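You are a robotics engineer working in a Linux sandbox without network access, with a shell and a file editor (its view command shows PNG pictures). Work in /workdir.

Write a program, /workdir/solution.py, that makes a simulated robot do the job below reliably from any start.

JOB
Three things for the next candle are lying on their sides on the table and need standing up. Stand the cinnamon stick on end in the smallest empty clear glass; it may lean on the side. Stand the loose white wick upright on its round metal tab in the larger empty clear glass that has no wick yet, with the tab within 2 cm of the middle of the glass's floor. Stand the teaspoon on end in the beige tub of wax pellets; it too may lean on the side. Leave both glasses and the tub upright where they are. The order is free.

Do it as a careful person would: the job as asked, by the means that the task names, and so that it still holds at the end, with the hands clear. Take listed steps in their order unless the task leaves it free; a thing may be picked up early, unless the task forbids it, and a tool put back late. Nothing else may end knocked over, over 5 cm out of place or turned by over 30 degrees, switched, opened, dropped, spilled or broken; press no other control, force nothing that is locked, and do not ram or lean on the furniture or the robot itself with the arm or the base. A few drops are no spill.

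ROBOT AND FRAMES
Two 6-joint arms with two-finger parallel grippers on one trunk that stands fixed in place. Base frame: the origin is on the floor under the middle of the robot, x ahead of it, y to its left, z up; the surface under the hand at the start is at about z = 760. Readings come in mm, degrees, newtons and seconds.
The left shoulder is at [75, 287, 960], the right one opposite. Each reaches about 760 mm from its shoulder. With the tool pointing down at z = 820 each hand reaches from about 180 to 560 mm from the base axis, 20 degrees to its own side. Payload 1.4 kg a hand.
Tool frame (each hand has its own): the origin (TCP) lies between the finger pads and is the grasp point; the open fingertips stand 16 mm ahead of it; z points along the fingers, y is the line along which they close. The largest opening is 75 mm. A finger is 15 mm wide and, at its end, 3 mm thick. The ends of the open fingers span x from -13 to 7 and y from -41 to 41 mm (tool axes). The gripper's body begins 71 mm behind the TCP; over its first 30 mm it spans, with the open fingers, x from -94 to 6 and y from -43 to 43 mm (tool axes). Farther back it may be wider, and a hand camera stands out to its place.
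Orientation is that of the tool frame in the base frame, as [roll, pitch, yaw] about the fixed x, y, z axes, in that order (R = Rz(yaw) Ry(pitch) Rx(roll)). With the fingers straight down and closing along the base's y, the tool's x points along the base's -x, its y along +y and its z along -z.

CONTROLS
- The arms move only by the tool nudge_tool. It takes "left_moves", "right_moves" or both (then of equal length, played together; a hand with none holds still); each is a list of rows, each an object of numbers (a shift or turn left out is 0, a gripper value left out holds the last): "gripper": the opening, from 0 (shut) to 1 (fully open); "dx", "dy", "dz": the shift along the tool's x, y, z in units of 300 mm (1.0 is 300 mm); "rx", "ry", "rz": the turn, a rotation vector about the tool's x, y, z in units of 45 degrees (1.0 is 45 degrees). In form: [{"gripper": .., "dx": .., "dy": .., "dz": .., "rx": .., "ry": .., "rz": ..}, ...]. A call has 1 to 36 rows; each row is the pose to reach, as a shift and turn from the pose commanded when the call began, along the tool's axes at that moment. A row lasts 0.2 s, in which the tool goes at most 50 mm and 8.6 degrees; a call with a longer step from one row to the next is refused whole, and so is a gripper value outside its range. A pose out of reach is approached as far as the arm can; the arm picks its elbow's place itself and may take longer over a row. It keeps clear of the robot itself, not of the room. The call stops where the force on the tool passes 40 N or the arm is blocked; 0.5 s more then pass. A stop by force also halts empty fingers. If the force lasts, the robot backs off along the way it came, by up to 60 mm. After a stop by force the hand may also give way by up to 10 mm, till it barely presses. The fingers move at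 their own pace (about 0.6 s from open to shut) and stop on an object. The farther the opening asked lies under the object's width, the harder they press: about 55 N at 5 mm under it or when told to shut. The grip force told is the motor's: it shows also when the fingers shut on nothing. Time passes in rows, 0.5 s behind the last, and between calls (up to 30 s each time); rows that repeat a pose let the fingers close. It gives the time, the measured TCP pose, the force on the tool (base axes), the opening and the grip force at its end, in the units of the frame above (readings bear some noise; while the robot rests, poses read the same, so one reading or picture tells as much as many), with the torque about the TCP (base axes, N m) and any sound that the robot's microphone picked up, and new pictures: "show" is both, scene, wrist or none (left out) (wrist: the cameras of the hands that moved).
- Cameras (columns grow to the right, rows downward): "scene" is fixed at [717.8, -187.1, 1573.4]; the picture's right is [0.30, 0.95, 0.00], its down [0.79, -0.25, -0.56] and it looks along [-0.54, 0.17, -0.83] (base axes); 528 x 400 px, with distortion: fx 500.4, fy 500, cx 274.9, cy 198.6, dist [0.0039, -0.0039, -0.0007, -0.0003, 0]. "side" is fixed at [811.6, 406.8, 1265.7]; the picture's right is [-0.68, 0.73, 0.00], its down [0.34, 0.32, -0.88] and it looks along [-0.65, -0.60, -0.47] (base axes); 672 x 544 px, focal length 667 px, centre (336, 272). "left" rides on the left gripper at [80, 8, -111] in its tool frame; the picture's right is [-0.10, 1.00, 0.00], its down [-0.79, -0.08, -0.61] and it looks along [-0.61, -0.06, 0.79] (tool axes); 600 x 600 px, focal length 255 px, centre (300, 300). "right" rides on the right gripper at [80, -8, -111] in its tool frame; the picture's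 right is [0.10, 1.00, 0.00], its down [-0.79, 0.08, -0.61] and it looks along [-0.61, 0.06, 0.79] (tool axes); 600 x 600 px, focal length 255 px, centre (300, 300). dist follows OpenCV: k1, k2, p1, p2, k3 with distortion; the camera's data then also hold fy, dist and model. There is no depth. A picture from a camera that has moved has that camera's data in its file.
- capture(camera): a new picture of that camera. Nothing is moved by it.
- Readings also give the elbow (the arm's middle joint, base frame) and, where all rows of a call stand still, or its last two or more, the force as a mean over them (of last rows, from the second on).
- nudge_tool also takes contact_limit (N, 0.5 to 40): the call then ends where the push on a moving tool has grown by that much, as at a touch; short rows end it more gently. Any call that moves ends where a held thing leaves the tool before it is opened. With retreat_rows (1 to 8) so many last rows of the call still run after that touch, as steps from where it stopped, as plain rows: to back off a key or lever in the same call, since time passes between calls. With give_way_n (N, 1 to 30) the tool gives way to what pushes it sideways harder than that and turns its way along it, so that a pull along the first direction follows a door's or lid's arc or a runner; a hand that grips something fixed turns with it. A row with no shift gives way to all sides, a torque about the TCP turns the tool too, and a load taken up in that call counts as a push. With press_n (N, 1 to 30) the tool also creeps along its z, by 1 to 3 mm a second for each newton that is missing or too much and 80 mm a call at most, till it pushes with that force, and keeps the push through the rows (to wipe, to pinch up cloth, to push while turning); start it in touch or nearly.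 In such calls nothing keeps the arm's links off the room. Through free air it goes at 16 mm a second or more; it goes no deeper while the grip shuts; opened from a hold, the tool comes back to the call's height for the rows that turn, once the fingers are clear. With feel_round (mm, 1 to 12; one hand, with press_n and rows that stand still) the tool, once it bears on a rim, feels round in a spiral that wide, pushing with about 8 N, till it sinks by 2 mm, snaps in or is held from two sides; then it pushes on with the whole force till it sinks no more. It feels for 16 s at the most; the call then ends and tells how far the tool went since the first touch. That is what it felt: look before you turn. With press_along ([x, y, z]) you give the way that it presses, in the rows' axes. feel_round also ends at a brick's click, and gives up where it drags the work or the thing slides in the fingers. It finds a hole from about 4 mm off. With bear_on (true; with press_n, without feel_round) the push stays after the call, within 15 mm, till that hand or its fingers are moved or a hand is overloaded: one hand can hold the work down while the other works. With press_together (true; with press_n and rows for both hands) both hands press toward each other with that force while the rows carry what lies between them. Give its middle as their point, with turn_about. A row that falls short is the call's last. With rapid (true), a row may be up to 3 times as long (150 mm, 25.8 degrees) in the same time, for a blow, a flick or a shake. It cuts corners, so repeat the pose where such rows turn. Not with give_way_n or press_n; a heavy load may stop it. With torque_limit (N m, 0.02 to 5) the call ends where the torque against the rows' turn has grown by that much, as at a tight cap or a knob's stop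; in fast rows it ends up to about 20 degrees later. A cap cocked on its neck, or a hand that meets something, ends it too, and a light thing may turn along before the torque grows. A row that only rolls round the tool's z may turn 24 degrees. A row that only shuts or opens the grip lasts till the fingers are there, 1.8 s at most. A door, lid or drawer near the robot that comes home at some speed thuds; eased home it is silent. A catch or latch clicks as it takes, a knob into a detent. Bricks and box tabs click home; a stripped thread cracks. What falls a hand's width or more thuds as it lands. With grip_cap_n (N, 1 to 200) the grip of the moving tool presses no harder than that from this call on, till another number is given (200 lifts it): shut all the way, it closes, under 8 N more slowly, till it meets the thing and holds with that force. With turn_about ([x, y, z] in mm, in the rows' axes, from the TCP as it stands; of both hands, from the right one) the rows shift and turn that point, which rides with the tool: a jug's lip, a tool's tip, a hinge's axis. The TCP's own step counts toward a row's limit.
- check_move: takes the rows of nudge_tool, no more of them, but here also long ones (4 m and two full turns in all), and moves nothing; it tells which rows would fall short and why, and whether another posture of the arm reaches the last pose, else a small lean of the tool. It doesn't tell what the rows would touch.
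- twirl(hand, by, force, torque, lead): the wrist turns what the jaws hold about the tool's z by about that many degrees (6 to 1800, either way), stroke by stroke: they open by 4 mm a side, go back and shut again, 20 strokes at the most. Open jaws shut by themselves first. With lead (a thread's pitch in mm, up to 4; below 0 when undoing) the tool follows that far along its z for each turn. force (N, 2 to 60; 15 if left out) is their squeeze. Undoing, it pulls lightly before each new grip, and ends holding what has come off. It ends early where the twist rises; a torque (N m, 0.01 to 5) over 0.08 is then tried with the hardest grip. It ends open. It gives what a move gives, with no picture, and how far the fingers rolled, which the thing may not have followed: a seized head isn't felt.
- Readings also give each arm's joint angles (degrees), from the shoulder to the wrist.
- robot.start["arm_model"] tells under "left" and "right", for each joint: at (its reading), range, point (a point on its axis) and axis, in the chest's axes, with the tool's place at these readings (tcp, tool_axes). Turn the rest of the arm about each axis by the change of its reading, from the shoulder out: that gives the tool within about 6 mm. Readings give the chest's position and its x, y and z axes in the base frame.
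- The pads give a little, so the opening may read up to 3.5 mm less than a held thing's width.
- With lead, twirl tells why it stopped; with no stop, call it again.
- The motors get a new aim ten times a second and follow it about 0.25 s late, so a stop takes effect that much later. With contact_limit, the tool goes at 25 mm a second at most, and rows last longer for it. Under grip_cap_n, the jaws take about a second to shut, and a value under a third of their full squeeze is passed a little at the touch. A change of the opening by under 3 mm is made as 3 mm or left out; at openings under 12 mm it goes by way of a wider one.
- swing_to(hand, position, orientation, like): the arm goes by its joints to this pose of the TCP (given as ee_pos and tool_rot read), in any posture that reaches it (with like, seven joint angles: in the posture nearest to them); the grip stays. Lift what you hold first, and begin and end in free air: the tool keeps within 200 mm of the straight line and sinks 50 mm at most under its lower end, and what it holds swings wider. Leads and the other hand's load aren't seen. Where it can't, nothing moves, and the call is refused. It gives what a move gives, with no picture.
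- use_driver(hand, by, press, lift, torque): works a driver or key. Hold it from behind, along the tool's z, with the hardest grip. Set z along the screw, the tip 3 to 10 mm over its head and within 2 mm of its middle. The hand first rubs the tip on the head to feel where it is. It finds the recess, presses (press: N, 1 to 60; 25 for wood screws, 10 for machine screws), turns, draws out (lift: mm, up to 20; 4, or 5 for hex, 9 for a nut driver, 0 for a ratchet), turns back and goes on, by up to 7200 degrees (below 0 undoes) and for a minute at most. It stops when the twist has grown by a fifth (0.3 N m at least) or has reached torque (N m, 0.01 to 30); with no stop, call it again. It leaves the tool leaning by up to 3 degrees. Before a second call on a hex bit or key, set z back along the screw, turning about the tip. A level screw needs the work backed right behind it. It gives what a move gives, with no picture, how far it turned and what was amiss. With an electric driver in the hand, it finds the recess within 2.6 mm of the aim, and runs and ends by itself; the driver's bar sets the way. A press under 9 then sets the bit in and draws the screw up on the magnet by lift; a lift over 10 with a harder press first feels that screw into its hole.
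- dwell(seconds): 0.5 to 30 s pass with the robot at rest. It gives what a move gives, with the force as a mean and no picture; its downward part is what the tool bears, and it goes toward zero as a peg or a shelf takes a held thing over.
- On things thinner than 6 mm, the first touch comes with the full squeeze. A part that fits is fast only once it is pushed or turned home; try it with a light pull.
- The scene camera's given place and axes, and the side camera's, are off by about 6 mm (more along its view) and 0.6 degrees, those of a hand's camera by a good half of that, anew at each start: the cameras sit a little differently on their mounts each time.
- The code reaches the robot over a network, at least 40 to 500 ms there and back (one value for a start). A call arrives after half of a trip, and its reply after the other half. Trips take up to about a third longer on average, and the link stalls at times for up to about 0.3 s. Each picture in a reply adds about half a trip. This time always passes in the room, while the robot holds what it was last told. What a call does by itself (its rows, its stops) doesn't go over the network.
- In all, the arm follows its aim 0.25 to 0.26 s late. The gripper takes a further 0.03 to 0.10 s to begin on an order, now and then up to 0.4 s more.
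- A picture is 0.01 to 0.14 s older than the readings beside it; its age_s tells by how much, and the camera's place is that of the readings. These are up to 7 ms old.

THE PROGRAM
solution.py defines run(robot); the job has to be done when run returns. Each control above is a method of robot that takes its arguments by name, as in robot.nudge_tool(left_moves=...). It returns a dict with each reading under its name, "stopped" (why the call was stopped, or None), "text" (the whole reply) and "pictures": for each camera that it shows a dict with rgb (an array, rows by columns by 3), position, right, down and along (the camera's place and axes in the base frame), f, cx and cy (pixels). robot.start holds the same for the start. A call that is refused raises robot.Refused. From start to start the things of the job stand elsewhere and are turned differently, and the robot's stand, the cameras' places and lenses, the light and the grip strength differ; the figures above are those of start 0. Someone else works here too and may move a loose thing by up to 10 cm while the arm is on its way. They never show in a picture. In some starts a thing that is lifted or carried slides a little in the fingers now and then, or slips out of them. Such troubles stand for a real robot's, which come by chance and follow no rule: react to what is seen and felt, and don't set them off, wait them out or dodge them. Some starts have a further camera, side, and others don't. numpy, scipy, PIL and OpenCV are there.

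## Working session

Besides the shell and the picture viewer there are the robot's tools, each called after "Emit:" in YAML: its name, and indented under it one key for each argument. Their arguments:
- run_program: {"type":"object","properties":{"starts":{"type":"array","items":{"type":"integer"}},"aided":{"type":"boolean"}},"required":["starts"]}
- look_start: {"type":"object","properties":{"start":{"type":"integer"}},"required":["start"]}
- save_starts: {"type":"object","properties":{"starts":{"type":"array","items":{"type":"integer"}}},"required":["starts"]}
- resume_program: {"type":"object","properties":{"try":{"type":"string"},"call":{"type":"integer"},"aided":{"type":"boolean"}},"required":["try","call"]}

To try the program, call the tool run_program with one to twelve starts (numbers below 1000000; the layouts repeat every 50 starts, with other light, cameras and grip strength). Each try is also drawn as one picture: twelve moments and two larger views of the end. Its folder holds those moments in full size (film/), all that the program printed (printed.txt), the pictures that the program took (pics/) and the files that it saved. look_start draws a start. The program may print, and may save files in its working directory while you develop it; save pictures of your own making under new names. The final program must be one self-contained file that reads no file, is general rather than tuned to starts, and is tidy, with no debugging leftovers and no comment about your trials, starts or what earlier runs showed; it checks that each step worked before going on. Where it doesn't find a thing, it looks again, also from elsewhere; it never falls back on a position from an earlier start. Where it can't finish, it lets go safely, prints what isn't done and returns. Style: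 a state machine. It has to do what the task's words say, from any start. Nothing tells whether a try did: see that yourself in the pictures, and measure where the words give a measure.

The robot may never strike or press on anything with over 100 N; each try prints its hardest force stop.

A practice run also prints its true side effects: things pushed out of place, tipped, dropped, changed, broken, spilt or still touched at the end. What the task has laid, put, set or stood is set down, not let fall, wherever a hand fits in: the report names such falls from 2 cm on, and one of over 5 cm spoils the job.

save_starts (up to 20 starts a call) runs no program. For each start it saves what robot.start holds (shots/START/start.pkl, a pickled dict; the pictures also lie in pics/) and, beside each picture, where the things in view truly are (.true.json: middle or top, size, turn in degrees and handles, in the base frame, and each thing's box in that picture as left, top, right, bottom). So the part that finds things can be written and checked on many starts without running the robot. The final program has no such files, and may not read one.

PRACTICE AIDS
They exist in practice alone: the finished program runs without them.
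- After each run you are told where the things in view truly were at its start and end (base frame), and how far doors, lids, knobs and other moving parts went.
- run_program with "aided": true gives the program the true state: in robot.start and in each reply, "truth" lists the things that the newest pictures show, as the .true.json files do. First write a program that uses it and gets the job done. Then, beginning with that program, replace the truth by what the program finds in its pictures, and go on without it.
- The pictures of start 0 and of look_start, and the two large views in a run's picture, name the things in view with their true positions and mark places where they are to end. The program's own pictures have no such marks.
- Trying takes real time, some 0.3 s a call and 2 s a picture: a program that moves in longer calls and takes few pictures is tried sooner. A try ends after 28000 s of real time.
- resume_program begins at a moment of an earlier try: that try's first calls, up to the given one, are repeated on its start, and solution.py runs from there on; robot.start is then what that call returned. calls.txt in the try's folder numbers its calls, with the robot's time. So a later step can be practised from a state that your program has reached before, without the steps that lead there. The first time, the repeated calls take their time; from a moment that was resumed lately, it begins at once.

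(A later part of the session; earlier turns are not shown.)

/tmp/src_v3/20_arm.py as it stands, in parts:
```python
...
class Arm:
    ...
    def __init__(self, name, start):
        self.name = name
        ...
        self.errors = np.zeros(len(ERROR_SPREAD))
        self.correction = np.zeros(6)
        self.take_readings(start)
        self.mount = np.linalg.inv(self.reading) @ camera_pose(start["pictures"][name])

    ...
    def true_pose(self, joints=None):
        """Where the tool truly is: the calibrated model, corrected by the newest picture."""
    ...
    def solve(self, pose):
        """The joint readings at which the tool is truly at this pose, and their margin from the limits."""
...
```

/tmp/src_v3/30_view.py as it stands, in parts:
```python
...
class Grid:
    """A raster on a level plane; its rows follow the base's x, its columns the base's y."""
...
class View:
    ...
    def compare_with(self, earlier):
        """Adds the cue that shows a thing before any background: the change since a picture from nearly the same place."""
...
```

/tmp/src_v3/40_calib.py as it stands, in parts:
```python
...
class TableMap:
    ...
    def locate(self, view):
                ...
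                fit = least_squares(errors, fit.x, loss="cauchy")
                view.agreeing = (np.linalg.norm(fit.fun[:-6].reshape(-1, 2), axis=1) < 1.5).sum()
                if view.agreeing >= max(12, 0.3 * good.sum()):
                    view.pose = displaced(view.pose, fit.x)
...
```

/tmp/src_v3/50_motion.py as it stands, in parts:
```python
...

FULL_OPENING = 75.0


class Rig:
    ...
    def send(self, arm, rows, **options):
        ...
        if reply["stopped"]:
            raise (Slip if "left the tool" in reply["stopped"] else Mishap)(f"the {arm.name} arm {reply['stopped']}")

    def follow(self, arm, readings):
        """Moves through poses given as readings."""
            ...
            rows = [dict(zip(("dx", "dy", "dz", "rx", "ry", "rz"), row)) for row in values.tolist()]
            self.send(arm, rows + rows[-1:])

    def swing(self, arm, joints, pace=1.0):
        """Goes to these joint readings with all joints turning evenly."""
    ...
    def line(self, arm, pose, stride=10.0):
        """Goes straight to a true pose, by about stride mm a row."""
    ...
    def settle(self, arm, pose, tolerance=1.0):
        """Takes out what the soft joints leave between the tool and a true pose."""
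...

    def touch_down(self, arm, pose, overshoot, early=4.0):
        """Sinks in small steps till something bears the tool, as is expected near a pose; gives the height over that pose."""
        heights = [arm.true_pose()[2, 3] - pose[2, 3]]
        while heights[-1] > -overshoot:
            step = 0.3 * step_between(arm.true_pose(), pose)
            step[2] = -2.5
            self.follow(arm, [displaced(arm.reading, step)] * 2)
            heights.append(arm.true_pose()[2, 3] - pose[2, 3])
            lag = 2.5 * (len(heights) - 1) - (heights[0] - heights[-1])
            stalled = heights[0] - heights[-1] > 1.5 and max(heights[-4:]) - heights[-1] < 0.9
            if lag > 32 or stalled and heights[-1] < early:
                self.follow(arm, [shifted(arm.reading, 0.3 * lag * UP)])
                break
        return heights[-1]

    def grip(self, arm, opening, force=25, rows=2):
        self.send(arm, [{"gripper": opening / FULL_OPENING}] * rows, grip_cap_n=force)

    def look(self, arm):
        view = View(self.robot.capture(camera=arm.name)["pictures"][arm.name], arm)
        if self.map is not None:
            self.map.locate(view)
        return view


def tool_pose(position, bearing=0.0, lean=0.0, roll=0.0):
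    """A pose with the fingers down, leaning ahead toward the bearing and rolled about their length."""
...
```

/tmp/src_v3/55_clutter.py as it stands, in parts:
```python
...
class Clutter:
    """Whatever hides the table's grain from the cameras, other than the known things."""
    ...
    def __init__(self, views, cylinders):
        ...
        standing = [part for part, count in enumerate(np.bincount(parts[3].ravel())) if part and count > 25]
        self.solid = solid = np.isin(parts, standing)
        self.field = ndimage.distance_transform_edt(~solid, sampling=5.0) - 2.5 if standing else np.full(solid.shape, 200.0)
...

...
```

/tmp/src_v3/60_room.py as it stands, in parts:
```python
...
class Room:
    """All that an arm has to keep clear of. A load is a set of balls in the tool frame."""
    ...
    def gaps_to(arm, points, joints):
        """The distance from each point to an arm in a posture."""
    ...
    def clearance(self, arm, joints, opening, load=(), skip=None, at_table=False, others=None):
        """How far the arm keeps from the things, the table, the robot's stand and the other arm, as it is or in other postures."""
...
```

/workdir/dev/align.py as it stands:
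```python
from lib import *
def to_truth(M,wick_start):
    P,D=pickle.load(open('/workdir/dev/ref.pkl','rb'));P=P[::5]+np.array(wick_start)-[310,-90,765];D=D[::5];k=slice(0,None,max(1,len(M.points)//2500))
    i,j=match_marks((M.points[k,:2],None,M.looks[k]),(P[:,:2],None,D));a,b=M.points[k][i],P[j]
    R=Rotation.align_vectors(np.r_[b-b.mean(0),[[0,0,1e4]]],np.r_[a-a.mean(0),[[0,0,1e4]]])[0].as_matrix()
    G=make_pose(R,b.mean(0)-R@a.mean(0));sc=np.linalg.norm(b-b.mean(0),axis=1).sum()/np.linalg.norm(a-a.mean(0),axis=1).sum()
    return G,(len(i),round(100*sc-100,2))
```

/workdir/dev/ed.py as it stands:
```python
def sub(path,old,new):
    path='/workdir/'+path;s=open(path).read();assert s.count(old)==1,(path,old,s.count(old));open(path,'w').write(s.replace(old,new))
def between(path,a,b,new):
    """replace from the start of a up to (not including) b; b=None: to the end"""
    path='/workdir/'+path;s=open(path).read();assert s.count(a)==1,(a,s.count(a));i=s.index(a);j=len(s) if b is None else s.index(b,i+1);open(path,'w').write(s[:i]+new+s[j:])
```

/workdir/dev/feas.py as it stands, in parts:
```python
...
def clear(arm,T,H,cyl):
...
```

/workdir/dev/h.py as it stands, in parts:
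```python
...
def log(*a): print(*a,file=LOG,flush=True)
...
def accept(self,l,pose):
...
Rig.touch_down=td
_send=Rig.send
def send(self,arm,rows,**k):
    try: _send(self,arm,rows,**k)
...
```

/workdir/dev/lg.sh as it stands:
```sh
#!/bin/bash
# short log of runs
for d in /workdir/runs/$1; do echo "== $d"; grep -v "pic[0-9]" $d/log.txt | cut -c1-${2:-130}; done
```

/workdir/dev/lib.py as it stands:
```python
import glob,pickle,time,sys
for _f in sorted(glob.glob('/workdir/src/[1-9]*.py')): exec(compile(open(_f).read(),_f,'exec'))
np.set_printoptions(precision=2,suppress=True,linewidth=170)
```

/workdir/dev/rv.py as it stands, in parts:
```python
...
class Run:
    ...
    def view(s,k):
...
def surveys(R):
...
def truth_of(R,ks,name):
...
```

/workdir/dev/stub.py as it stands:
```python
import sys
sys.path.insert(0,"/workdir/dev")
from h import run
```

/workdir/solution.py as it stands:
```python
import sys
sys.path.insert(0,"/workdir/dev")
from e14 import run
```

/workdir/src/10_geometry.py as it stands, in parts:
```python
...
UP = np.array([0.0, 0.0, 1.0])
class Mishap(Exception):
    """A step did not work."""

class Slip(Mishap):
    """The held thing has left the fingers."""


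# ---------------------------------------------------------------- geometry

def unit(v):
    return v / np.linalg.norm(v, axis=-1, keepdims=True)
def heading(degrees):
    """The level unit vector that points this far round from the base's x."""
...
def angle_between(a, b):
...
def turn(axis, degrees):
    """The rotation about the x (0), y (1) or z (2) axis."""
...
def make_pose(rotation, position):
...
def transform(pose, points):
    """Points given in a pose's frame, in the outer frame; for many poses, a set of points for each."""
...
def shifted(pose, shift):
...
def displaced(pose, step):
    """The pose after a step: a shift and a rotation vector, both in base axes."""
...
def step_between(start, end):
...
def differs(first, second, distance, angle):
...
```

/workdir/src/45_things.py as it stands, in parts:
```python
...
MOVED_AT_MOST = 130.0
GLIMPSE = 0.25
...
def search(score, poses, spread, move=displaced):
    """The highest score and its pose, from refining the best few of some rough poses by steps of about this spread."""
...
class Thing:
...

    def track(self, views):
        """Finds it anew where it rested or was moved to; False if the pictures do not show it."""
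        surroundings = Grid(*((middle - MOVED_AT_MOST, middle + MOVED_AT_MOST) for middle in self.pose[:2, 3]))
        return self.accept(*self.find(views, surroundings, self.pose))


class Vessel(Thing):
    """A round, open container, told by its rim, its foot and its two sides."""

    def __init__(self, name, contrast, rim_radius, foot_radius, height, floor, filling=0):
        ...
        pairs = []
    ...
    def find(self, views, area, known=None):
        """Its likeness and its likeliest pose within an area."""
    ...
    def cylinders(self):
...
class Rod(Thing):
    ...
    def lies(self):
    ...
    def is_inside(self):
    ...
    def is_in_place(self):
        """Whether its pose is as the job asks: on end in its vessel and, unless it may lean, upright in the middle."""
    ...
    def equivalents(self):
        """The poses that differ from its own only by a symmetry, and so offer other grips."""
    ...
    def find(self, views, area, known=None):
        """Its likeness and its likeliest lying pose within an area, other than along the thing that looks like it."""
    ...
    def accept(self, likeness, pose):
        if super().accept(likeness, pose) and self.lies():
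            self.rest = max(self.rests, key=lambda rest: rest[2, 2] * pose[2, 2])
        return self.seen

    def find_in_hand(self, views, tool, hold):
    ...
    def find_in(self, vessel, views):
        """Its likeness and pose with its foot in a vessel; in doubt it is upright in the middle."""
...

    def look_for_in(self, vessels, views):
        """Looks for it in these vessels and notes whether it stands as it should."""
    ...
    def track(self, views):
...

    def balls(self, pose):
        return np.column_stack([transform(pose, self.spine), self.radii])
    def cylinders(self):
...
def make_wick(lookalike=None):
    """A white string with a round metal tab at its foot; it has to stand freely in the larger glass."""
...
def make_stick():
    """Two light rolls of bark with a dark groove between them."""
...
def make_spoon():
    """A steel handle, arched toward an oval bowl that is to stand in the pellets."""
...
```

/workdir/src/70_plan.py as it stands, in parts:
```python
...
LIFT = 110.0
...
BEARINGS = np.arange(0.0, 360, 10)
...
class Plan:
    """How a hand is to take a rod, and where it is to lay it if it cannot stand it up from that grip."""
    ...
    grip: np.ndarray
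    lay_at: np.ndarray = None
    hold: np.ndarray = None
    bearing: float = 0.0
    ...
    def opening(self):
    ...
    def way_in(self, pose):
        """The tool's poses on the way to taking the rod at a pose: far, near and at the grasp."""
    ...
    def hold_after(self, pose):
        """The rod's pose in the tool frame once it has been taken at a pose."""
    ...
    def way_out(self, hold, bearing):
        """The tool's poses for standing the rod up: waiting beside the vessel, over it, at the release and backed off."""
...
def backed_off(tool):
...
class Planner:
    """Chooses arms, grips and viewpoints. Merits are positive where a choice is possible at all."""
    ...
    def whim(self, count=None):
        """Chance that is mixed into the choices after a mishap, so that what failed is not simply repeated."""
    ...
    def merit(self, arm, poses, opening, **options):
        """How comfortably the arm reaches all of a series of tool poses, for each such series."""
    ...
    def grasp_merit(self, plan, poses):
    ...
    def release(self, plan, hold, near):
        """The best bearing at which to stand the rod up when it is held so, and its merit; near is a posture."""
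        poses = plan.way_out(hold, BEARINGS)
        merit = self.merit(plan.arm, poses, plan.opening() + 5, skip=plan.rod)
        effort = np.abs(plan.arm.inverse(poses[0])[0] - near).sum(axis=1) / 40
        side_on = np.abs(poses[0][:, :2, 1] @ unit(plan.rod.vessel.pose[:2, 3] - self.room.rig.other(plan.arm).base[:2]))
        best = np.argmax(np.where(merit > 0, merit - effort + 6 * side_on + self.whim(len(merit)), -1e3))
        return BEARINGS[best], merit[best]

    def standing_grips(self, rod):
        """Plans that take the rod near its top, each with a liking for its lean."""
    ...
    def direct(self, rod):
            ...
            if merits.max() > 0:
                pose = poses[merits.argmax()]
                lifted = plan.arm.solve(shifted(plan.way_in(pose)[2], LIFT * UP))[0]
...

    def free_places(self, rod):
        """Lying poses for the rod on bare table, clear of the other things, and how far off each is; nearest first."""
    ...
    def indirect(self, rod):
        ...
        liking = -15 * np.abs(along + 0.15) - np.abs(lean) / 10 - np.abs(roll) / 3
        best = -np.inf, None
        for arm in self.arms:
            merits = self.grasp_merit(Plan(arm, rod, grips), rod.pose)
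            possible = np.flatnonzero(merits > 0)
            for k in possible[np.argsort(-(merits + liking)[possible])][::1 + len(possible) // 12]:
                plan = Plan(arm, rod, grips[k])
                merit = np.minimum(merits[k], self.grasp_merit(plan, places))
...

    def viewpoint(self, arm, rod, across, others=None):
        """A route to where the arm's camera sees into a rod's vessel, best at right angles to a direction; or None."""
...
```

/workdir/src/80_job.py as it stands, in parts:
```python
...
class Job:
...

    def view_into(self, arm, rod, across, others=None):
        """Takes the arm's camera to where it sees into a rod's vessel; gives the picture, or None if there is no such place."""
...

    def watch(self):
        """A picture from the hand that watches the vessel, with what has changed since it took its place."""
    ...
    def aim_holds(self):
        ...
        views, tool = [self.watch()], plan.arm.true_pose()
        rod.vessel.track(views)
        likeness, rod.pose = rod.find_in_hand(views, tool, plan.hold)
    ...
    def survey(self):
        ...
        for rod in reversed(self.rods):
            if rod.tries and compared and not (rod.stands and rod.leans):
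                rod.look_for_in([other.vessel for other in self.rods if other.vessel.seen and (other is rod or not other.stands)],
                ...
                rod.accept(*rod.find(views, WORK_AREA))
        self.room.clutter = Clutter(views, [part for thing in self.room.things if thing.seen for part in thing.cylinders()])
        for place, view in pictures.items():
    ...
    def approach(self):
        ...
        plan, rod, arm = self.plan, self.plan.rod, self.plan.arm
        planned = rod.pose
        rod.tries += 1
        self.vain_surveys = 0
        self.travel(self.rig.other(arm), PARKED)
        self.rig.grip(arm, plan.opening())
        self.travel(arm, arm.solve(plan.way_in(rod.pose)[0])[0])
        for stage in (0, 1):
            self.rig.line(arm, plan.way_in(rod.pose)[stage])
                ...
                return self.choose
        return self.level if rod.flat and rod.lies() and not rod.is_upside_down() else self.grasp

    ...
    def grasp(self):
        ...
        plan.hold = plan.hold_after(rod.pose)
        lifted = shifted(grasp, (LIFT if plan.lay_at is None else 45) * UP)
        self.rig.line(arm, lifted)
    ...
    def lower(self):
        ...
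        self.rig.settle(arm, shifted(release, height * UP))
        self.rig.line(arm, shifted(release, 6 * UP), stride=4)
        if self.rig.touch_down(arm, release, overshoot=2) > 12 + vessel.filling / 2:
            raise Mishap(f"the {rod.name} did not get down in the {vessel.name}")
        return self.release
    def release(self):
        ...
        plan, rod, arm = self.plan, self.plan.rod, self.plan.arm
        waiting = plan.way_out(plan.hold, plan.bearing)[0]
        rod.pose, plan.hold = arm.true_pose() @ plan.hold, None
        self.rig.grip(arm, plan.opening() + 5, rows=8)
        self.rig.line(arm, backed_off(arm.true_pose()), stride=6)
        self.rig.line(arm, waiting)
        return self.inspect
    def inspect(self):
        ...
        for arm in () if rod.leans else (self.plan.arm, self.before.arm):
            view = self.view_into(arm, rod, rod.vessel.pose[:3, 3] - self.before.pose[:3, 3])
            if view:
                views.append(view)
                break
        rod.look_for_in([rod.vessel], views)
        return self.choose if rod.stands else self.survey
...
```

```bash
cd /workdir/dev && rm -rf /tmp/src_v4 && cp -r ../src /tmp/src_v4 && python - <<'EOF'
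from ed import *
# --- viewpoints
between('src/70_plan.py','    def viewpoint(self',None,'''    def viewpoints(self, arm, rod, across, others):
        """Postures, best first, in which the arm's camera sees into a rod's vessel, at right angles to a direction if it can."""
        target = np.append(rod.vessel.pose[:2, 3], rod.vessel.top + 10)
        azimuth, elevation, distance, offset = (values.ravel() for values in np.meshgrid(
            np.arange(0.0, 360, 12), (30.0, 42, 56), (210.0, 260, 330, 420), (-35.0, -22, 22, 35)))
        sight = (turn(2, azimuth) @ turn(1, elevation))[:, :, 0]
        eyes = target - distance[:, None] * sight
        poses = tool_pose(eyes, azimuth + offset, 72 - elevation)
        joints, margin = arm.solve(shifted(poses, -poses[:, :3, :3] @ arm.mount[:3, 3]))
        worth = -distance / 70 - elevation / 30 - np.abs(joints - arm.joints).max(axis=1) / 150
        worth += 4 * np.abs(np.cross(unit(across * [1, 1, 0]), heading(azimuth))[:, 2])
        reached = margin > JOINT_MARGIN
        if not reached.any():
            return []
        other, rays = self.room.rig.other(arm), np.linspace(target - 70 * sight, eyes, 12, axis=1)[reached]
        hidden = np.min([self.room.gaps(rays, rod, rod.vessel)] + [self.room.gaps_to(other, rays, each) for each in others], axis=(0, 2))
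        gaps = self.room.clearance(arm, joints[reached], arm.width, others=others)
        worth = worth[reached] + np.minimum(hidden, 30) / 8 + np.minimum(gaps, 40) / 8 + self.whim(len(gaps)) / 2
        return [joints[reached][k] for k in np.argsort(-worth) if gaps[k] > 18]
''')
between('src/70_plan.py','        best = np.argmax(np.where(merit > 0, merit - effort + 6','    def standing_grips','''        worth = merit - effort + 6 * side_on + self.whim(len(merit))
        for k in [k for k in np.argsort(-worth) if merit[k] > 0][:4]:
            postures = plan.arm.solve(np.array(poses)[:, k])[0]
            if self.viewpoints(other, plan.rod, poses[0][k, :3, 2], postures):
                return BEARINGS[k], merit[k]
        return 0.0, -np.inf

''')
sub('src/70_plan.py','''        """The best bearing at which to stand the rod up when it is held so, and its merit; near is a posture."""
        poses = plan.way_out(hold, BEARINGS)''','''        """The best bearing at which the rod, held so, can be stood up and watched, and its merit; near is a posture."""
        poses, other = plan.way_out(hold, BEARINGS), self.room.rig.other(plan.arm)''')
sub('src/70_plan.py','self.room.rig.other(plan.arm).base[:2]','other.base[:2]')
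between('src/80_job.py','    def view_into(self','    def watch(self','''    def view_into(self, arm, rod, across, others):
        """Takes the arm's camera to where it sees into a rod's vessel; gives the picture, or None if it cannot get there."""
        for goal in self.planner.viewpoints(arm, rod, across, others)[:6]:
            route = self.room.route(arm, arm.joints, goal, opening=arm.width)
            if route:
                for posture in route:
                    self.rig.swing(arm, posture)
                return self.rig.look(arm)
        return None

''')
sub('src/80_job.py','self.before.pose[:3, 3])\n','self.before.pose[:3, 3], [self.rig.other(arm).joints])\n')
# --- lag, bump
sub('src/10_geometry.py','''class Slip(Mishap):
    """The held thing has left the fingers."""
''','''class Slip(Mishap):
    """The held thing has left the fingers."""


class Bump(Mishap):
    """The arm has met something."""
''')
sub('src/50_motion.py','else Mishap)(f"the','else Bump)(f"the')
sub('src/50_motion.py','''            raise (Slip if''','''            arm.lag = np.zeros(6)
            raise (Slip if''')
sub('src/50_motion.py','''            self.send(arm, rows + rows[-1:])
''','''            self.send(arm, rows + rows[-1:])
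            arm.lag = arm.lag + step_between(arm.reading, readings[first + len(rows) - 1])
''')
sub('src/20_arm.py','''        self.correction = np.zeros(6)
''','''        self.correction = np.zeros(6)
        self.lag = np.zeros(6)
''')
between('src/50_motion.py','    def touch_down(self','    def grip(self','''    def touch_down(self, arm, pose, overshoot, early=4.0):
        """Sinks in small steps till something bears the tool, as is expected near a pose; gives the height over that pose."""
        heights = [arm.true_pose()[2, 3] - pose[2, 3]]
        while heights[-1] > -overshoot:
            step = 0.3 * step_between(arm.true_pose(), pose)
            step[2] = -2.5
            try:
                self.follow(arm, displaced(arm.reading, np.array([step / 2, step])))
            except Bump:
                return arm.true_pose()[2, 3] - pose[2, 3]
            heights.append(arm.true_pose()[2, 3] - pose[2, 3])
            lag = 2.5 * (len(heights) - 1) - (heights[0] - heights[-1])
            stalled = heights[0] - heights[-1] > 1.5 and max(heights[-4:]) - heights[-1] < 0.9
            if lag > 32 or stalled and heights[-1] < early:
                self.follow(arm, [shifted(arm.reading, 0.3 * lag * UP)])
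                break
        return heights[-1]

    def ease_off(self, arm, free_lag):
        """Takes back most of the push that has built up since the arm was free, or it would lurch on letting go."""
        excess = arm.lag - free_lag
        if excess[2] < -PLAY:
            step = -excess * (1 + PLAY / excess[2])
            self.follow(arm, displaced(arm.reading, np.linspace(0 * step, step, 6)[1:]))

''')
sub('src/50_motion.py','FULL_OPENING = 75.0\n','FULL_OPENING = 75.0\nPLAY = 6.0  # So far a command may run ahead before the joints\' friction gives way.\n')
sub('src/80_job.py','''        self.rig.line(arm, shifted(release, 6 * UP), stride=4)
        if self.rig.touch_down(arm, release, overshoot=2) > 12 + vessel.filling / 2:
''','''        free_lag = arm.lag
        self.rig.line(arm, shifted(release, 6 * UP), stride=4)
        height = self.rig.touch_down(arm, release, overshoot=2)
        self.rig.ease_off(arm, free_lag)
        if height > 12 + vessel.filling / 2:
''')
sub('src/80_job.py','''        waiting = plan.way_out(plan.hold, plan.bearing)[0]
        rod.pose, plan.hold = arm.true_pose() @ plan.hold, None
        self.rig.grip(arm, plan.opening() + 5, rows=8)
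        self.rig.line(arm, backed_off(arm.true_pose()), stride=6)
''','''        waiting, tool = plan.way_out(plan.hold, plan.bearing)[0], arm.true_pose()
        rod.pose, plan.hold = tool @ plan.hold, None
        self.rig.grip(arm, plan.opening() + 5, rows=8)
        self.rig.settle(arm, tool, tolerance=5)
        self.rig.line(arm, backed_off(tool), stride=6)
''')
EOF
grep -n "lag" ../src/*.py | head -30; python t12.py 42 50 41
```

```text
../src/20_arm.py:36:        self.lag = np.zeros(6)
../src/50_motion.py:24:            arm.lag = np.zeros(6)
../src/50_motion.py:34:            arm.lag = arm.lag + step_between(arm.reading, readings[first + len(rows) - 1])
../src/50_motion.py:68:            lag = 2.5 * (len(heights) - 1) - (heights[0] - heights[-1])
../src/50_motion.py:70:            if lag > 32 or stalled and heights[-1] < early:
../src/50_motion.py:71:                self.follow(arm, [shifted(arm.reading, 0.3 * lag * UP)])
../src/50_motion.py:75:    def ease_off(self, arm, free_lag):
../src/50_motion.py:77:        excess = arm.lag - free_lag
../src/80_job.py:253:        free_lag = arm.lag
../src/80_job.py:256:        self.rig.ease_off(arm, free_lag)
42 | r( -25, -70,  15) r 20 | r 10 | l(   4,   2, -18) l 20 36s
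43 | l(  23, -23, -37) r 20 | r(  20,  10,  45) r 20 | l(   8,  -9,  95) l 20 50s
44 | l 20 | r( -30, -15, -30) l 15 | r 20 24s
45 | r 20 | r(  20,  10,  45) r 20 | l(   1,  -1, -44) l 20 31s
46 | l(  10,  45,  68) l 20 | r(  20, -40,  30) r 20 | l( -19,  -9, -21) l 20 46s
47 | l 20 | l 30 | l(   8,   9, -29) l 20 19s
48 | r 20 | r 10 | l 20 4s
49 | l 20 | l(  20, -40,  45) r 20 | l 30 17s
```

```bash
cd /workdir/dev && cat t23.py; ls /workdir/runs | tr '\n' ' '
```

```text
"""in-vessel likeness on survey views"""
from rv import *
cv2.setNumThreads(1)
for name in sys.argv[1:]:
    R=Run(name)
    for g in surveys(R)[1:3]:
        V=[R.view(k) for k in g];rods=[make_stick(),make_wick(),make_spoon()]
        for r in rods: r.vessel.pose=R.recs[g[0]]['known'][r.vessel.name]
        for r in rods:
            c,t=truth_of(R,g,r.name);out=[]
            for o in rods:
                l,P=r.find_in(o.vessel,V);inside=np.linalg.norm(c[:2]-o.vessel.pose[:2,3])<o.vessel.radius
                out.append(f"{'*' if inside else ' '}{l:.2f}"+(f" {(P[:3,3]-c).round(0)} tilt {angle_between(P[:3,0],-UP):.0f}/{t['tilt']}" if inside else ''))
            print(name[-2:],g[0],r.name[:5],' | '.join(out),flush=True)
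        R.cache.clear()
004_start0 005_start3 006_start7 007_start5 008_start0 008_start8 009_start10 009_start11 009_start12 009_start13 009_start14 009_start15 009_start16 009_start17 009_start18 009_start19 009_start20 009_start21 010_start10 010_start11 010_start12 010_start13 011_start10 011_start14 011_start15 011_start16 012_start22 012_start23 012_start24 012_start25 012_start26 012_start27 012_start28 012_start29 012_start30 012_start31 012_start32 012_start33 013_start23 013_start28 013_start31 013_start32 013_start34 013_start35 013_start36 013_start37 013_start38 013_start39 013_start40 013_start41 014_start36 015_start36 016_start36 017_start23 017_start24 017_start25 017_start28 017_start29 017_start36 017_start37 017_start39 018_start24 018_start26 018_start27 018_start37 018_start38 018_start39 018_start41 019_start37 020_start37 021_start25 021_start27 021_start37 021_start38 021_start41 022_start42 022_start43 022_start44 022_start45 022_start46 022_start47 022_start48 022_start49 023_start44 024_start44 025_start46 026_start46 
```

```bash
cd /workdir/dev && cat > t25.py <<'EOF'
"""lying vs in-vessel likeness on later surveys"""
from rv import *
cv2.setNumThreads(1)
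for name in sys.argv[1:]:
    try: R=Run(name)
    except Exception: continue
    S=surveys(R)
    for g in S[1:4]:
        V=[R.view(k) for k in g];F=[R.view(k) for k in S[0]];C=[]
        for v in V:
            f=min((f for f in F if f.arm is v.arm),key=lambda f:np.abs(f.joints-v.joints).max())
            if np.abs(f.joints-v.joints).max()<4: C.append(v.compare_with(f))
        if not C: continue
        sp=make_spoon();rods=[make_stick(),make_wick(sp),sp]
        for r in rods: r.vessel.pose=R.recs[g[0]]['known'][r.vessel.name]
        for r in rods[::-1]:
            c,t=truth_of(R,g,r.name)
            if c is None: continue
            inside=np.linalg.norm(c[:2]-r.vessel.pose[:2,3])<r.vessel.radius and c[2]>790
            l,P=r.find_in(r.vessel,C);l2,P2=r.find(V,WORK_AREA);r.accept(l2,P2)
            print(name[-2:],g[0],r.name[:5],'IN ' if inside else 'out',f"in {l:.2f} e{np.linalg.norm(P[:3,3]-c):.0f} tilt {angle_between(P[:3,0],-UP):.0f} lying {l2:.2f} e{np.linalg.norm(P2[:3,3]-c):.0f}",flush=True)
        R.cache.clear()
EOF
(python t25.py 013_start23 013_start28 013_start31 013_start32 013_start34 013_start36 013_start37 > /tmp/a.txt 2>&1 &); timeout 570 python t25.py 013_start38 013_start39 013_start40 013_start41 022_start45 022_start46 022_start48 > /tmp/b.txt 2>&1; sleep 5; cat /tmp/a.txt /tmp/b.txt | sort -k3,4 -s
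```

```text
23 37 cinna IN  in 0.86 e4 tilt 1 lying 0.21 e136
28 38 cinna IN  in 0.85 e3 tilt 5 lying 0.39 e500
28 56 cinna IN  in 0.85 e3 tilt 2 lying 0.39 e502
28 77 cinna IN  in 0.81 e4 tilt 3 lying 0.40 e501
31 37 cinna IN  in 0.84 e2 tilt 1 lying 0.26 e187
32 25 cinna IN  in 0.91 e1 tilt 5 lying 0.34 e139
32 43 cinna IN  in 0.90 e1 tilt 5 lying 0.34 e124
36 38 cinna IN  in 0.85 e1 tilt 5 lying 0.46 e461
36 59 cinna IN  in 0.86 e2 tilt 4 lying 0.45 e462
36 77 cinna IN  in 0.84 e1 tilt 4 lying 0.48 e463
38 30 cinna IN  in 0.84 e2 tilt 4 lying 0.21 e97
38 52 cinna IN  in 0.83 e1 tilt 5 lying 0.20 e91
39 30 cinna IN  in 0.76 e2 tilt 22 lying 0.22 e60
39 55 cinna IN  in 0.77 e2 tilt 22 lying 0.23 e78
40 37 cinna IN  in 0.82 e5 tilt 27 lying 0.25 e428
40 69 cinna IN  in 0.82 e4 tilt 29 lying 0.20 e65
41 21 cinna IN  in 0.84 e1 tilt 4 lying 0.22 e555
41 41 cinna IN  in 0.85 e1 tilt 4 lying 0.25 e102
45 35 cinna IN  in 0.84 e3 tilt 3 lying 0.27 e337
46 35 cinna IN  in 0.83 e1 tilt 14 lying 0.48 e538
46 54 cinna IN  in 0.83 e2 tilt 16 lying 0.49 e527
46 79 cinna IN  in 0.86 e1 tilt 16 lying 0.49 e529
48 34 cinna IN  in 0.88 e1 tilt 5 lying 0.25 e247
48 52 cinna IN  in 0.86 e0 tilt 3 lying 0.22 e73
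48 70 cinna IN  in 0.85 e1 tilt 5 lying 0.21 e73
38 52 teasp IN  in 0.71 e2 tilt 12 lying 0.38 e302
40 37 teasp IN  in 0.43 e51 tilt 24 lying 0.38 e326
40 69 teasp IN  in 0.81 e5 tilt 65 lying 0.36 e316
46 79 teasp IN  in 0.79 e5 tilt 12 lying 0.35 e156
23 37 teasp out in 0.38 e166 tilt 46 lying 0.79 e2
28 38 teasp out in 0.37 e147 tilt 45 lying 0.83 e0
28 56 teasp out in 0.35 e187 tilt 46 lying 0.66 e2
28 77 teasp out in 0.33 e195 tilt 25 lying 0.65 e1
31 37 teasp out in 0.44 e130 tilt 50 lying 0.86 e1
32 25 teasp out in 0.45 e168 tilt 42 lying 0.90 e1
32 43 teasp out in 0.45 e152 tilt 40 lying 0.90 e1
36 38 teasp out in 0.36 e159 tilt 41 lying 0.78 e0
36 59 teasp out in 0.42 e114 tilt 27 lying 0.79 e0
36 77 teasp out in 0.40 e128 tilt 34 lying 0.75 e1
38 30 teasp out in 0.41 e218 tilt 45 lying 0.73 e1
39 30 teasp out in 0.36 e154 tilt 47 lying 0.86 e3
39 55 teasp out in 0.36 e152 tilt 42 lying 0.86 e4
41 21 teasp out in 0.40 e122 tilt 29 lying 0.86 e2
41 41 teasp out in 0.41 e130 tilt 46 lying 0.86 e1
45 35 teasp out in 0.38 e191 tilt 51 lying 0.77 e2
46 35 teasp out in 0.36 e177 tilt 17 lying 0.86 e1
46 54 teasp out in 0.34 e201 tilt 1 lying 0.87 e1
48 34 teasp out in 0.39 e116 tilt 44 lying 0.80 e0
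48 52 teasp out in 0.38 e115 tilt 44 lying 0.80 e0
48 70 teasp out in 0.45 e120 tilt 49 lying 0.80 e0
23 37 wick IN  in 0.81 e2 tilt 1 lying 0.40 e287
28 38 wick IN  in 0.65 e3 tilt 1 lying 0.23 e380
28 56 wick IN  in 0.71 e2 tilt 1 lying 0.15 e458
28 77 wick IN  in 0.68 e3 tilt 1 lying 0.23 e379
31 37 wick IN  in 0.86 e2 tilt 0 lying 0.41 e541
36 38 wick IN  in 0.79 e4 tilt 1 lying 0.30 e474
36 59 wick IN  in 0.81 e3 tilt 0 lying 0.29 e475
36 77 wick IN  in 0.82 e3 tilt 1 lying 0.29 e264
38 30 wick IN  in 0.81 e2 tilt 36 lying 0.24 e499
38 52 wick IN  in 0.82 e2 tilt 36 lying 0.27 e435
39 30 wick IN  in 0.76 e9 tilt 38 lying 0.20 e431
39 55 wick IN  in 0.82 e2 tilt 0 lying 0.21 e464
40 37 wick IN  in 0.74 e2 tilt 1 lying 0.28 e483
40 69 wick IN  in 0.73 e3 tilt 1 lying 0.25 e483
41 41 wick IN  in 0.70 e2 tilt 1 lying 0.44 e212
45 35 wick IN  in 0.78 e3 tilt 1 lying 0.33 e554
48 34 wick IN  in 0.75 e2 tilt 0 lying 0.23 e327
48 52 wick IN  in 0.75 e2 tilt 0 lying 0.24 e327
48 70 wick IN  in 0.77 e2 tilt 0 lying 0.22 e399
32 25 wick out in 0.07 e140 tilt 26 lying 0.73 e1
32 43 wick out in 0.07 e140 tilt 17 lying 0.78 e1
41 21 wick out in 0.11 e280 tilt 37 lying 0.83 e2
46 35 wick out in 0.18 e286 tilt 8 lying 0.85 e1
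46 54 wick out in 0.15 e268 tilt 26 lying 0.84 e1
46 79 wick out in 0.12 e267 tilt 26 lying 0.84 e1
```

```bash
cd /workdir; grep -hE "^   (cinnamon|wick|teaspoon) 0\.[2-5]" runs/01[23]_*/log.txt runs/022_*/log.txt | grep -E "err\[-?[0-9]\.[0-9] -?[0-9]\.[0-9] " | cut -c1-120 | sort -k2 | head -40; dev/lg.sh 013_start40 | tail -42
```

```text
   teaspoon 0.39 REJ [366.8 143.4 767.0] err[-1.9 3.0 0.0] tilt 90.0 yaw 107 | true 13 106.0 [757.0, 778.0]
   teaspoon 0.40 REJ [366.7 143.1 767.0] err[-2.0 2.7 0.0] tilt 90.0 yaw 107 | true 13 106.0 [757.0, 778.0]
   teaspoon 0.48 [353.0 -47.3 767.0] err[0.1 -2.9 -1.0] tilt 90.0 yaw 91 | true 176 89.0 [757.0, 779.0]
   teaspoon 0.51 [306.3 197.8 767.0] err[-2.4 -0.6 0.0] tilt 90.0 yaw 140 | true 13 141.0 [757.0, 778.0]
   wick 0.56 [430.1 -197.0 826.7] err[4.2 2.1 -0.3] tilt 0.7 yaw 28 | true 0 -75.0 [767.0, 887.0]
   wick 0.56 [473.0 -234.8 829.0] err[-2.1 -2.2 2.0] tilt 0.4 yaw -151 | true 0 164.0 [767.0, 887.0]
   wick 0.56 [515.1 -181.9 824.3] err[4.4 0.5 -2.7] tilt 0.4 yaw -57 | true 0 -50.0 [767.0, 887.0]
   teaspoon 0.57 [367.0 143.4 767.0] err[-1.7 2.9 0.0] tilt 90.0 yaw 107 | true 13 106.0 [757.0, 778.0]
   teaspoon 0.57 [401.8 193.0 767.0] err[0.4 -0.3 0.0] tilt 90.0 yaw 146 | true 0 145.0 [760.0, 774.0]
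   teaspoon 0.58 [300.7 -51.7 767.0] err[-0.2 -3.5 -1.0] tilt 90.0 yaw 104 | true 176 100.0 [757.0, 779.0]
   teaspoon 0.59 [380.4 196.6 767.0] err[-0.1 -1.8 0.0] tilt 90.0 yaw 75 | true 0 75.0 [760.0, 774.0]
   wick 0.59 [548.5 -178.5 825.6] err[4.1 2.0 -1.4] tilt 0.7 yaw -94 | true 0 -47.0 [767.0, 887.0]
   MISHAP injected
438s c227 r13m recover 
438s c227 r13m survey 
   !!MOVED teaspoon [492.0, 146.0, 868.0] -> [494.0, 143.0, 867.0] 131.0 130.0 between 464.8 468.5
   !!MOVED teaspoon [494.0, 143.0, 867.0] -> [499.0, 138.0, 863.0] 130.0 133.0 between 468.5 476.0
   !!MOVED teaspoon [499.0, 138.0, 863.0] -> [503.0, 135.0, 860.0] 133.0 134.0 between 476.0 480.2
   !!MOVED teaspoon [503.0, 135.0, 859.0] -> [509.0, 129.0, 848.0] 134.0 134.0 between 480.2 483.7
   small gl 0.40 [488.8 -25.7 760.0] err[0.7 -0.8]
   larger g 0.42 [529.9 -180.7 760.0] err[1.2 -1.7]
   tub 0.40 [481.9 160.8 760.0] err[0.3 -1.3]
   inside 0.44 n16 err[-65.2 17.7 41.8] tilt 24.6 yaw 29 | true 30 134.0 [802.0, 884.0]
   teaspoon 0.44 REJ [445.4 147.7 884.8] err[-65.2 17.7 41.8] tilt 24.6 yaw 29 | true 30 134.0 [802.0, 884.0]
   teaspoon 0.38 REJ [723.5 355.2 767.0] err[213.0 225.2 -76.0] tilt 90.0 yaw 21 | true 30 134.0 [802.0, 884.0]
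   inside 0.74 n16 err[0.6 -1.0 2.1] tilt 0.9 yaw 172 | true 1 36.0 [767.0, 887.0]
   inside 0.43 n16 err[-60.9 355.8 -12.3] tilt 36.5 yaw 70 | true 1 36.0 [767.0, 887.0]
   wick 0.74 [533.4 -181.0 829.1] err[0.6 -1.0 2.1] tilt 0.9 yaw 172 | true 1 36.0 [767.0, 887.0]
523s c265 r17m choose 
523s c265 r17m survey 
   small gl 0.45 [488.8 -25.7 760.0] err[0.7 -0.7]
   larger g 0.45 [530.0 -180.7 760.0] err[1.3 -1.6]
   tub 0.41 [482.0 160.6 760.0] err[0.4 -1.5]
   teaspoon 0.40 REJ [722.7 354.4 767.0] err[212.2 223.4 -75.0] tilt 90.0 yaw 20 | true 30 134.0 [801.0, 884.0]
612s c301 r21m choose 
612s c301 r21m survey 
   small gl 0.40 [489.0 -25.6 760.0] err[0.9 -0.7]
   larger g 0.42 [530.0 -180.5 760.0] err[1.2 -1.5]
   tub 0.40 [482.1 160.6 760.0] err[0.5 -1.5]
   inside 0.81 n16 err[5.3 0.9 3.4] tilt 65.3 yaw 125 | true 30 134.0 [800.0, 884.0]
   teaspoon 0.81 [514.8 131.9 845.4] err[5.3 0.9 3.4] tilt 65.3 yaw 125 | true 30 134.0 [800.0, 884.0]
   inside 0.73 n16 err[0.8 -1.2 2.8] tilt 0.8 yaw -173 | true 1 36.0 [767.0, 887.0]
   inside 0.61 n16 err[-16.7 304.9 19.4] tilt 63.1 yaw 136 | true 1 36.0 [767.0, 887.0]
   wick 0.73 [533.5 -181.3 829.8] err[0.8 -1.2 2.8] tilt 0.8 yaw -173 | true 1 36.0 [767.0, 887.0]
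696s c337 r23m choose 
696s c337 r24m survey 
   small gl 0.37 [488.8 -26.2 760.0] err[0.7 -1.3]
   larger g 0.42 [529.8 -180.6 760.0] err[1.1 -1.6]
   tub 0.36 [482.5 160.9 760.0] err[0.9 -1.2]
   teaspoon 0.33 REJ [720.0 354.5 767.0] err[210.5 222.4 -75.0] tilt 90.0 yaw 20 | true 31 134.0 [800.0, 884.0]
774s c369 r26m choose 
774s c369 r26m survey 
774s c369 r26m finish 
cpu 134 MB 606
```

```bash
cd /workdir/dev && python - <<'EOF'
from ed import *
T='src/45_things.py';J='src/80_job.py';P='src/70_plan.py'
between(T,'    def track(self, views):\n        """Finds it anew','class Vessel','''    def find_again(self, views):
        """Its likeness and pose where it rested or was moved to."""
        surroundings = Grid(*((middle - MOVED_AT_MOST, middle + MOVED_AT_MOST) for middle in self.pose[:2, 3]))
        return self.find(views, surroundings, self.pose)


''')
sub(T,'''            self.rest = max(self.rests, key=lambda rest: rest[2, 2] * pose[2, 2])
''','''            self.rest = max(self.rests, key=lambda rest: rest[2, 2] * pose[2, 2])
        self.stands = self.seen and self.is_in_place()
''')
between(T,'    def look_for_in(self','    def balls(self','''    def track(self, views):
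        """Finds it anew; False if the pictures do not show it. A glimpse will do where it was seen before."""
        if self.lies():
            likeness, pose = self.find_again(views)
            return self.accept(likeness if differs(self.pose, pose, 8, 8) else likeness + 0.15, pose)
        likeness, self.pose = search(partial(self.likeness, views=views), [self.pose], [1] * 6)
        return likeness > GLIMPSE

''')
sub(J,'rod.vessel.track(views)','rod.vessel.accept(*rod.vessel.find_again(views))')
sub(J,'rod.look_for_in([rod.vessel], views)','rod.accept(*rod.find_in(rod.vessel, views))')
between(J,'''            if rod.tries and compared and not''','        self.room.clutter =','''            if not rod.stands or compared and not rod.leans:
                self.seek(rod, views, compared if rod.tries else [])
''')
sub(J,'''    def view_into(self''','''    def seek(self, rod, views, compared):
        """Finds a rod on the table or, by pictures that show what has changed, in a vessel; there it takes more to convince."""
        found = [rod.find(views, WORK_AREA)]
        for other in self.rods:
            if compared and other.vessel.seen and (other is rod or not (other.seen and other.is_inside())):
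                likeness, pose = rod.find_in(other.vessel, compared)
                found.append((likeness - 0.08, pose))
        rod.accept(*max(found, key=score_of))

    def is_where_planned(self, stage):
        """Looks at the rod from a stage of the way in; if it has been moved, the hand withdraws."""
        plan, rod, arm = self.plan, self.plan.rod, self.plan.arm
        self.rig.line(arm, plan.way_in(rod.pose)[stage])
        if not rod.track([self.rig.look(arm)]):
            raise Mishap(f"the {rod.name} is not where it was")
        moved = differs(plan.take_at, rod.pose, 8, 8)
        if moved:
            self.rig.line(arm, plan.way_in(plan.take_at)[0])
        return not moved

    def view_into(self''')
sub(J,'''        planned = rod.pose
''','''        rod.pose = plan.take_at
''')
between(J,'        for stage in (0, 1):','        return self.level if','''        if not (self.is_where_planned(0) and self.is_where_planned(1)):
            return self.choose
''')
sub(J,'''        self.rig.grip(arm, plan.opening())
        return self.grasp
''','''        self.rig.grip(arm, plan.opening())
        return self.grasp if self.is_where_planned(1) else self.choose
''')
sub(J,'''        lifted = shifted(grasp, (LIFT if plan.lay_at is None else 45) * UP)''','''        lifted = shifted(grasp, (45 if rod.lies() and plan.lay_at is not None else LIFT) * UP)''')
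sub(P,'''    lay_at: np.ndarray = None
''','''    take_at: np.ndarray = None
    lay_at: np.ndarray = None
''')
between(P,'                pose = poses[merits.argmax()]','    def free_places','''                plan.take_at = poses[merits.argmax()]
                lifted = plan.arm.solve(shifted(plan.way_in(plan.take_at)[2], LIFT * UP))[0]
                plan.bearing, merit = self.release(plan, plan.hold_after(plan.take_at), lifted)
                if merit > 0:
                    options.append((min(merit, merits.max()) + 0.2 * merits.max() + liking + self.whim(), plan, lifted))
        for _, plan, lifted in sorted(options, key=score_of, reverse=True)[:4]:
            hold = plan.hold_after(plan.take_at)
            waiting = plan.arm.solve(plan.way_out(hold, plan.bearing)[0])[0]
            if self.room.route(plan.arm, lifted, waiting, opening=rod.width, load=rod.balls(hold), skip=rod, others=[PARKED]):
                return plan
        return None

''')
sub(P,'''        best = -np.inf, None
        for arm in self.arms:
            merits = self.grasp_merit(Plan(arm, rod, grips), rod.pose)
''','''        best, poses = (-np.inf, None), np.array([rod.pose] if rod.lies() else rod.equivalents())
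        for arm in self.arms:
            table = self.grasp_merit(Plan(arm, rod, grips), poses[:, None])
            merits = table.max(axis=0)
''')
sub(P,'plan = Plan(arm, rod, grips[k])','plan = Plan(arm, rod, grips[k], take_at=poses[table[:, k].argmax()])')
sub('src/40_calib.py','''                view.agreeing = (np.linalg.norm(fit.fun[:-6].reshape(-1, 2), axis=1) < 1.5).sum()
                if view.agreeing >= max''','''                agreeing = (np.linalg.norm(fit.fun[:-6].reshape(-1, 2), axis=1) < 1.5).sum()
                if agreeing >= max''')
sub('src/55_clutter.py','self.solid = solid =','solid =')
EOF
cat > t26.py <<'EOF'
"""plan for a rod leaning in its vessel"""
from rv import *
R=Run('013_start40');S=surveys(R)
class Rb: pass
rb=Rb();rb.start=pickle.load(open(R.dir+'/dev.pkl','rb'))['start'];rig=Rig(rb);rig.arms=[R.arms['left'],R.arms['right']]
known=R.recs[S[4][0]]['known'];first=R.recs[S[0][-1]+1]['known']
rods=[make_stick(),make_wick(),make_spoon()];things=rods+[r.vessel for r in rods]
for t in things: t.pose=first[t.name]
room=Room(rig,things);room.clutter=Clutter([R.view(k) for k in S[0]],[c for t in things for c in t.cylinders()])
for t in things: t.pose=known[t.name]
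for a in rig.arms: a.joints=PARKED.copy();a.width=0
P=Planner(room);rod=rods[2];print(rod.pose,rod.lies());base=rod.pose;c=np.append(rod.vessel.pose[:2,3],0)
for yaw in range(0,360,45):
    rod.pose=make_pose(turn(2,yaw),c-turn(2,yaw)@c)@base;t=time.process_time()
    d=P.direct(rod);p=d or P.indirect(rod)
    print(yaw,'direct' if d else 'indirect' if p else 'NONE',p and (p.arm.name,transform(p.grip,PINCH_POINT).round(),p.way_in(p.take_at)[2][:3,1:].round(2).T.tolist()),round(time.process_time()-t),flush=True)
EOF
python t26.py
```

```text
[[ -0.52  -0.03  -0.85 514.81]
 [  0.74  -0.5   -0.44 131.93]
 [ -0.42  -0.86   0.28 845.39]
 [  0.     0.     0.     1.  ]] False
0 NONE None 10
45 NONE None 10
90 indirect ('left', array([-49.,   0.,   0.]), [[0.32, 0.27, -0.91], [0.59, -0.81, -0.03], [540.8, 223.12, 864.84]]) 11
135 direct ('left', array([-29.,   0.,   0.]), [[-0.6, 0.42, -0.68], [0.68, -0.17, -0.71], [477.72, 228.5, 861.95]]) 1
180 direct ('right', array([-29.,   0.,   0.]), [[-0.72, -0.13, -0.68], [0.6, 0.36, -0.71], [431.01, 205.52, 861.95]]) 3
225 direct ('right', array([-29.,   0.,   0.]), [[-0.42, -0.6, -0.68], [0.17, 0.68, -0.71], [414.24, 156.24, 861.95]]) 3
270 direct ('left', array([-29.,   0.,   0.]), [[0.5, -0.03, 0.86], [0.67, -0.62, -0.41], [428.85, 119.41, 859.5]]) 1
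315 direct ('left', array([-29.,   0.,   0.]), [[0.04, 0.42, 0.91], [0.98, 0.16, -0.12], [473.04, 92.81, 857.13]]) 4
```

```bash
cd /workdir && python - <<'EOF'
import sys;sys.path.insert(0,'dev')
from ed import *
sub('dev/h.py','_send=Rig.send\n','''_eo=Rig.ease_off
def eo(self,arm,free):
    a=arm.true_pose();ex=arm.lag-free;_eo(self,arm,free);log('   ease excess',f(ex),'moved',f(step_between(a,arm.true_pose())))
Rig.ease_off=eo
_gr=Rig.grip
def gr(self,arm,*a,**k):
    T=arm.true_pose();_gr(self,arm,*a,**k)
    if S['state']=='release': log('   opened, moved',f(step_between(T,arm.true_pose())))
Rig.grip=gr
_send=Rig.send
''')
EOF
cp dev/stub.py solution.py
```

```text
(no output)
```

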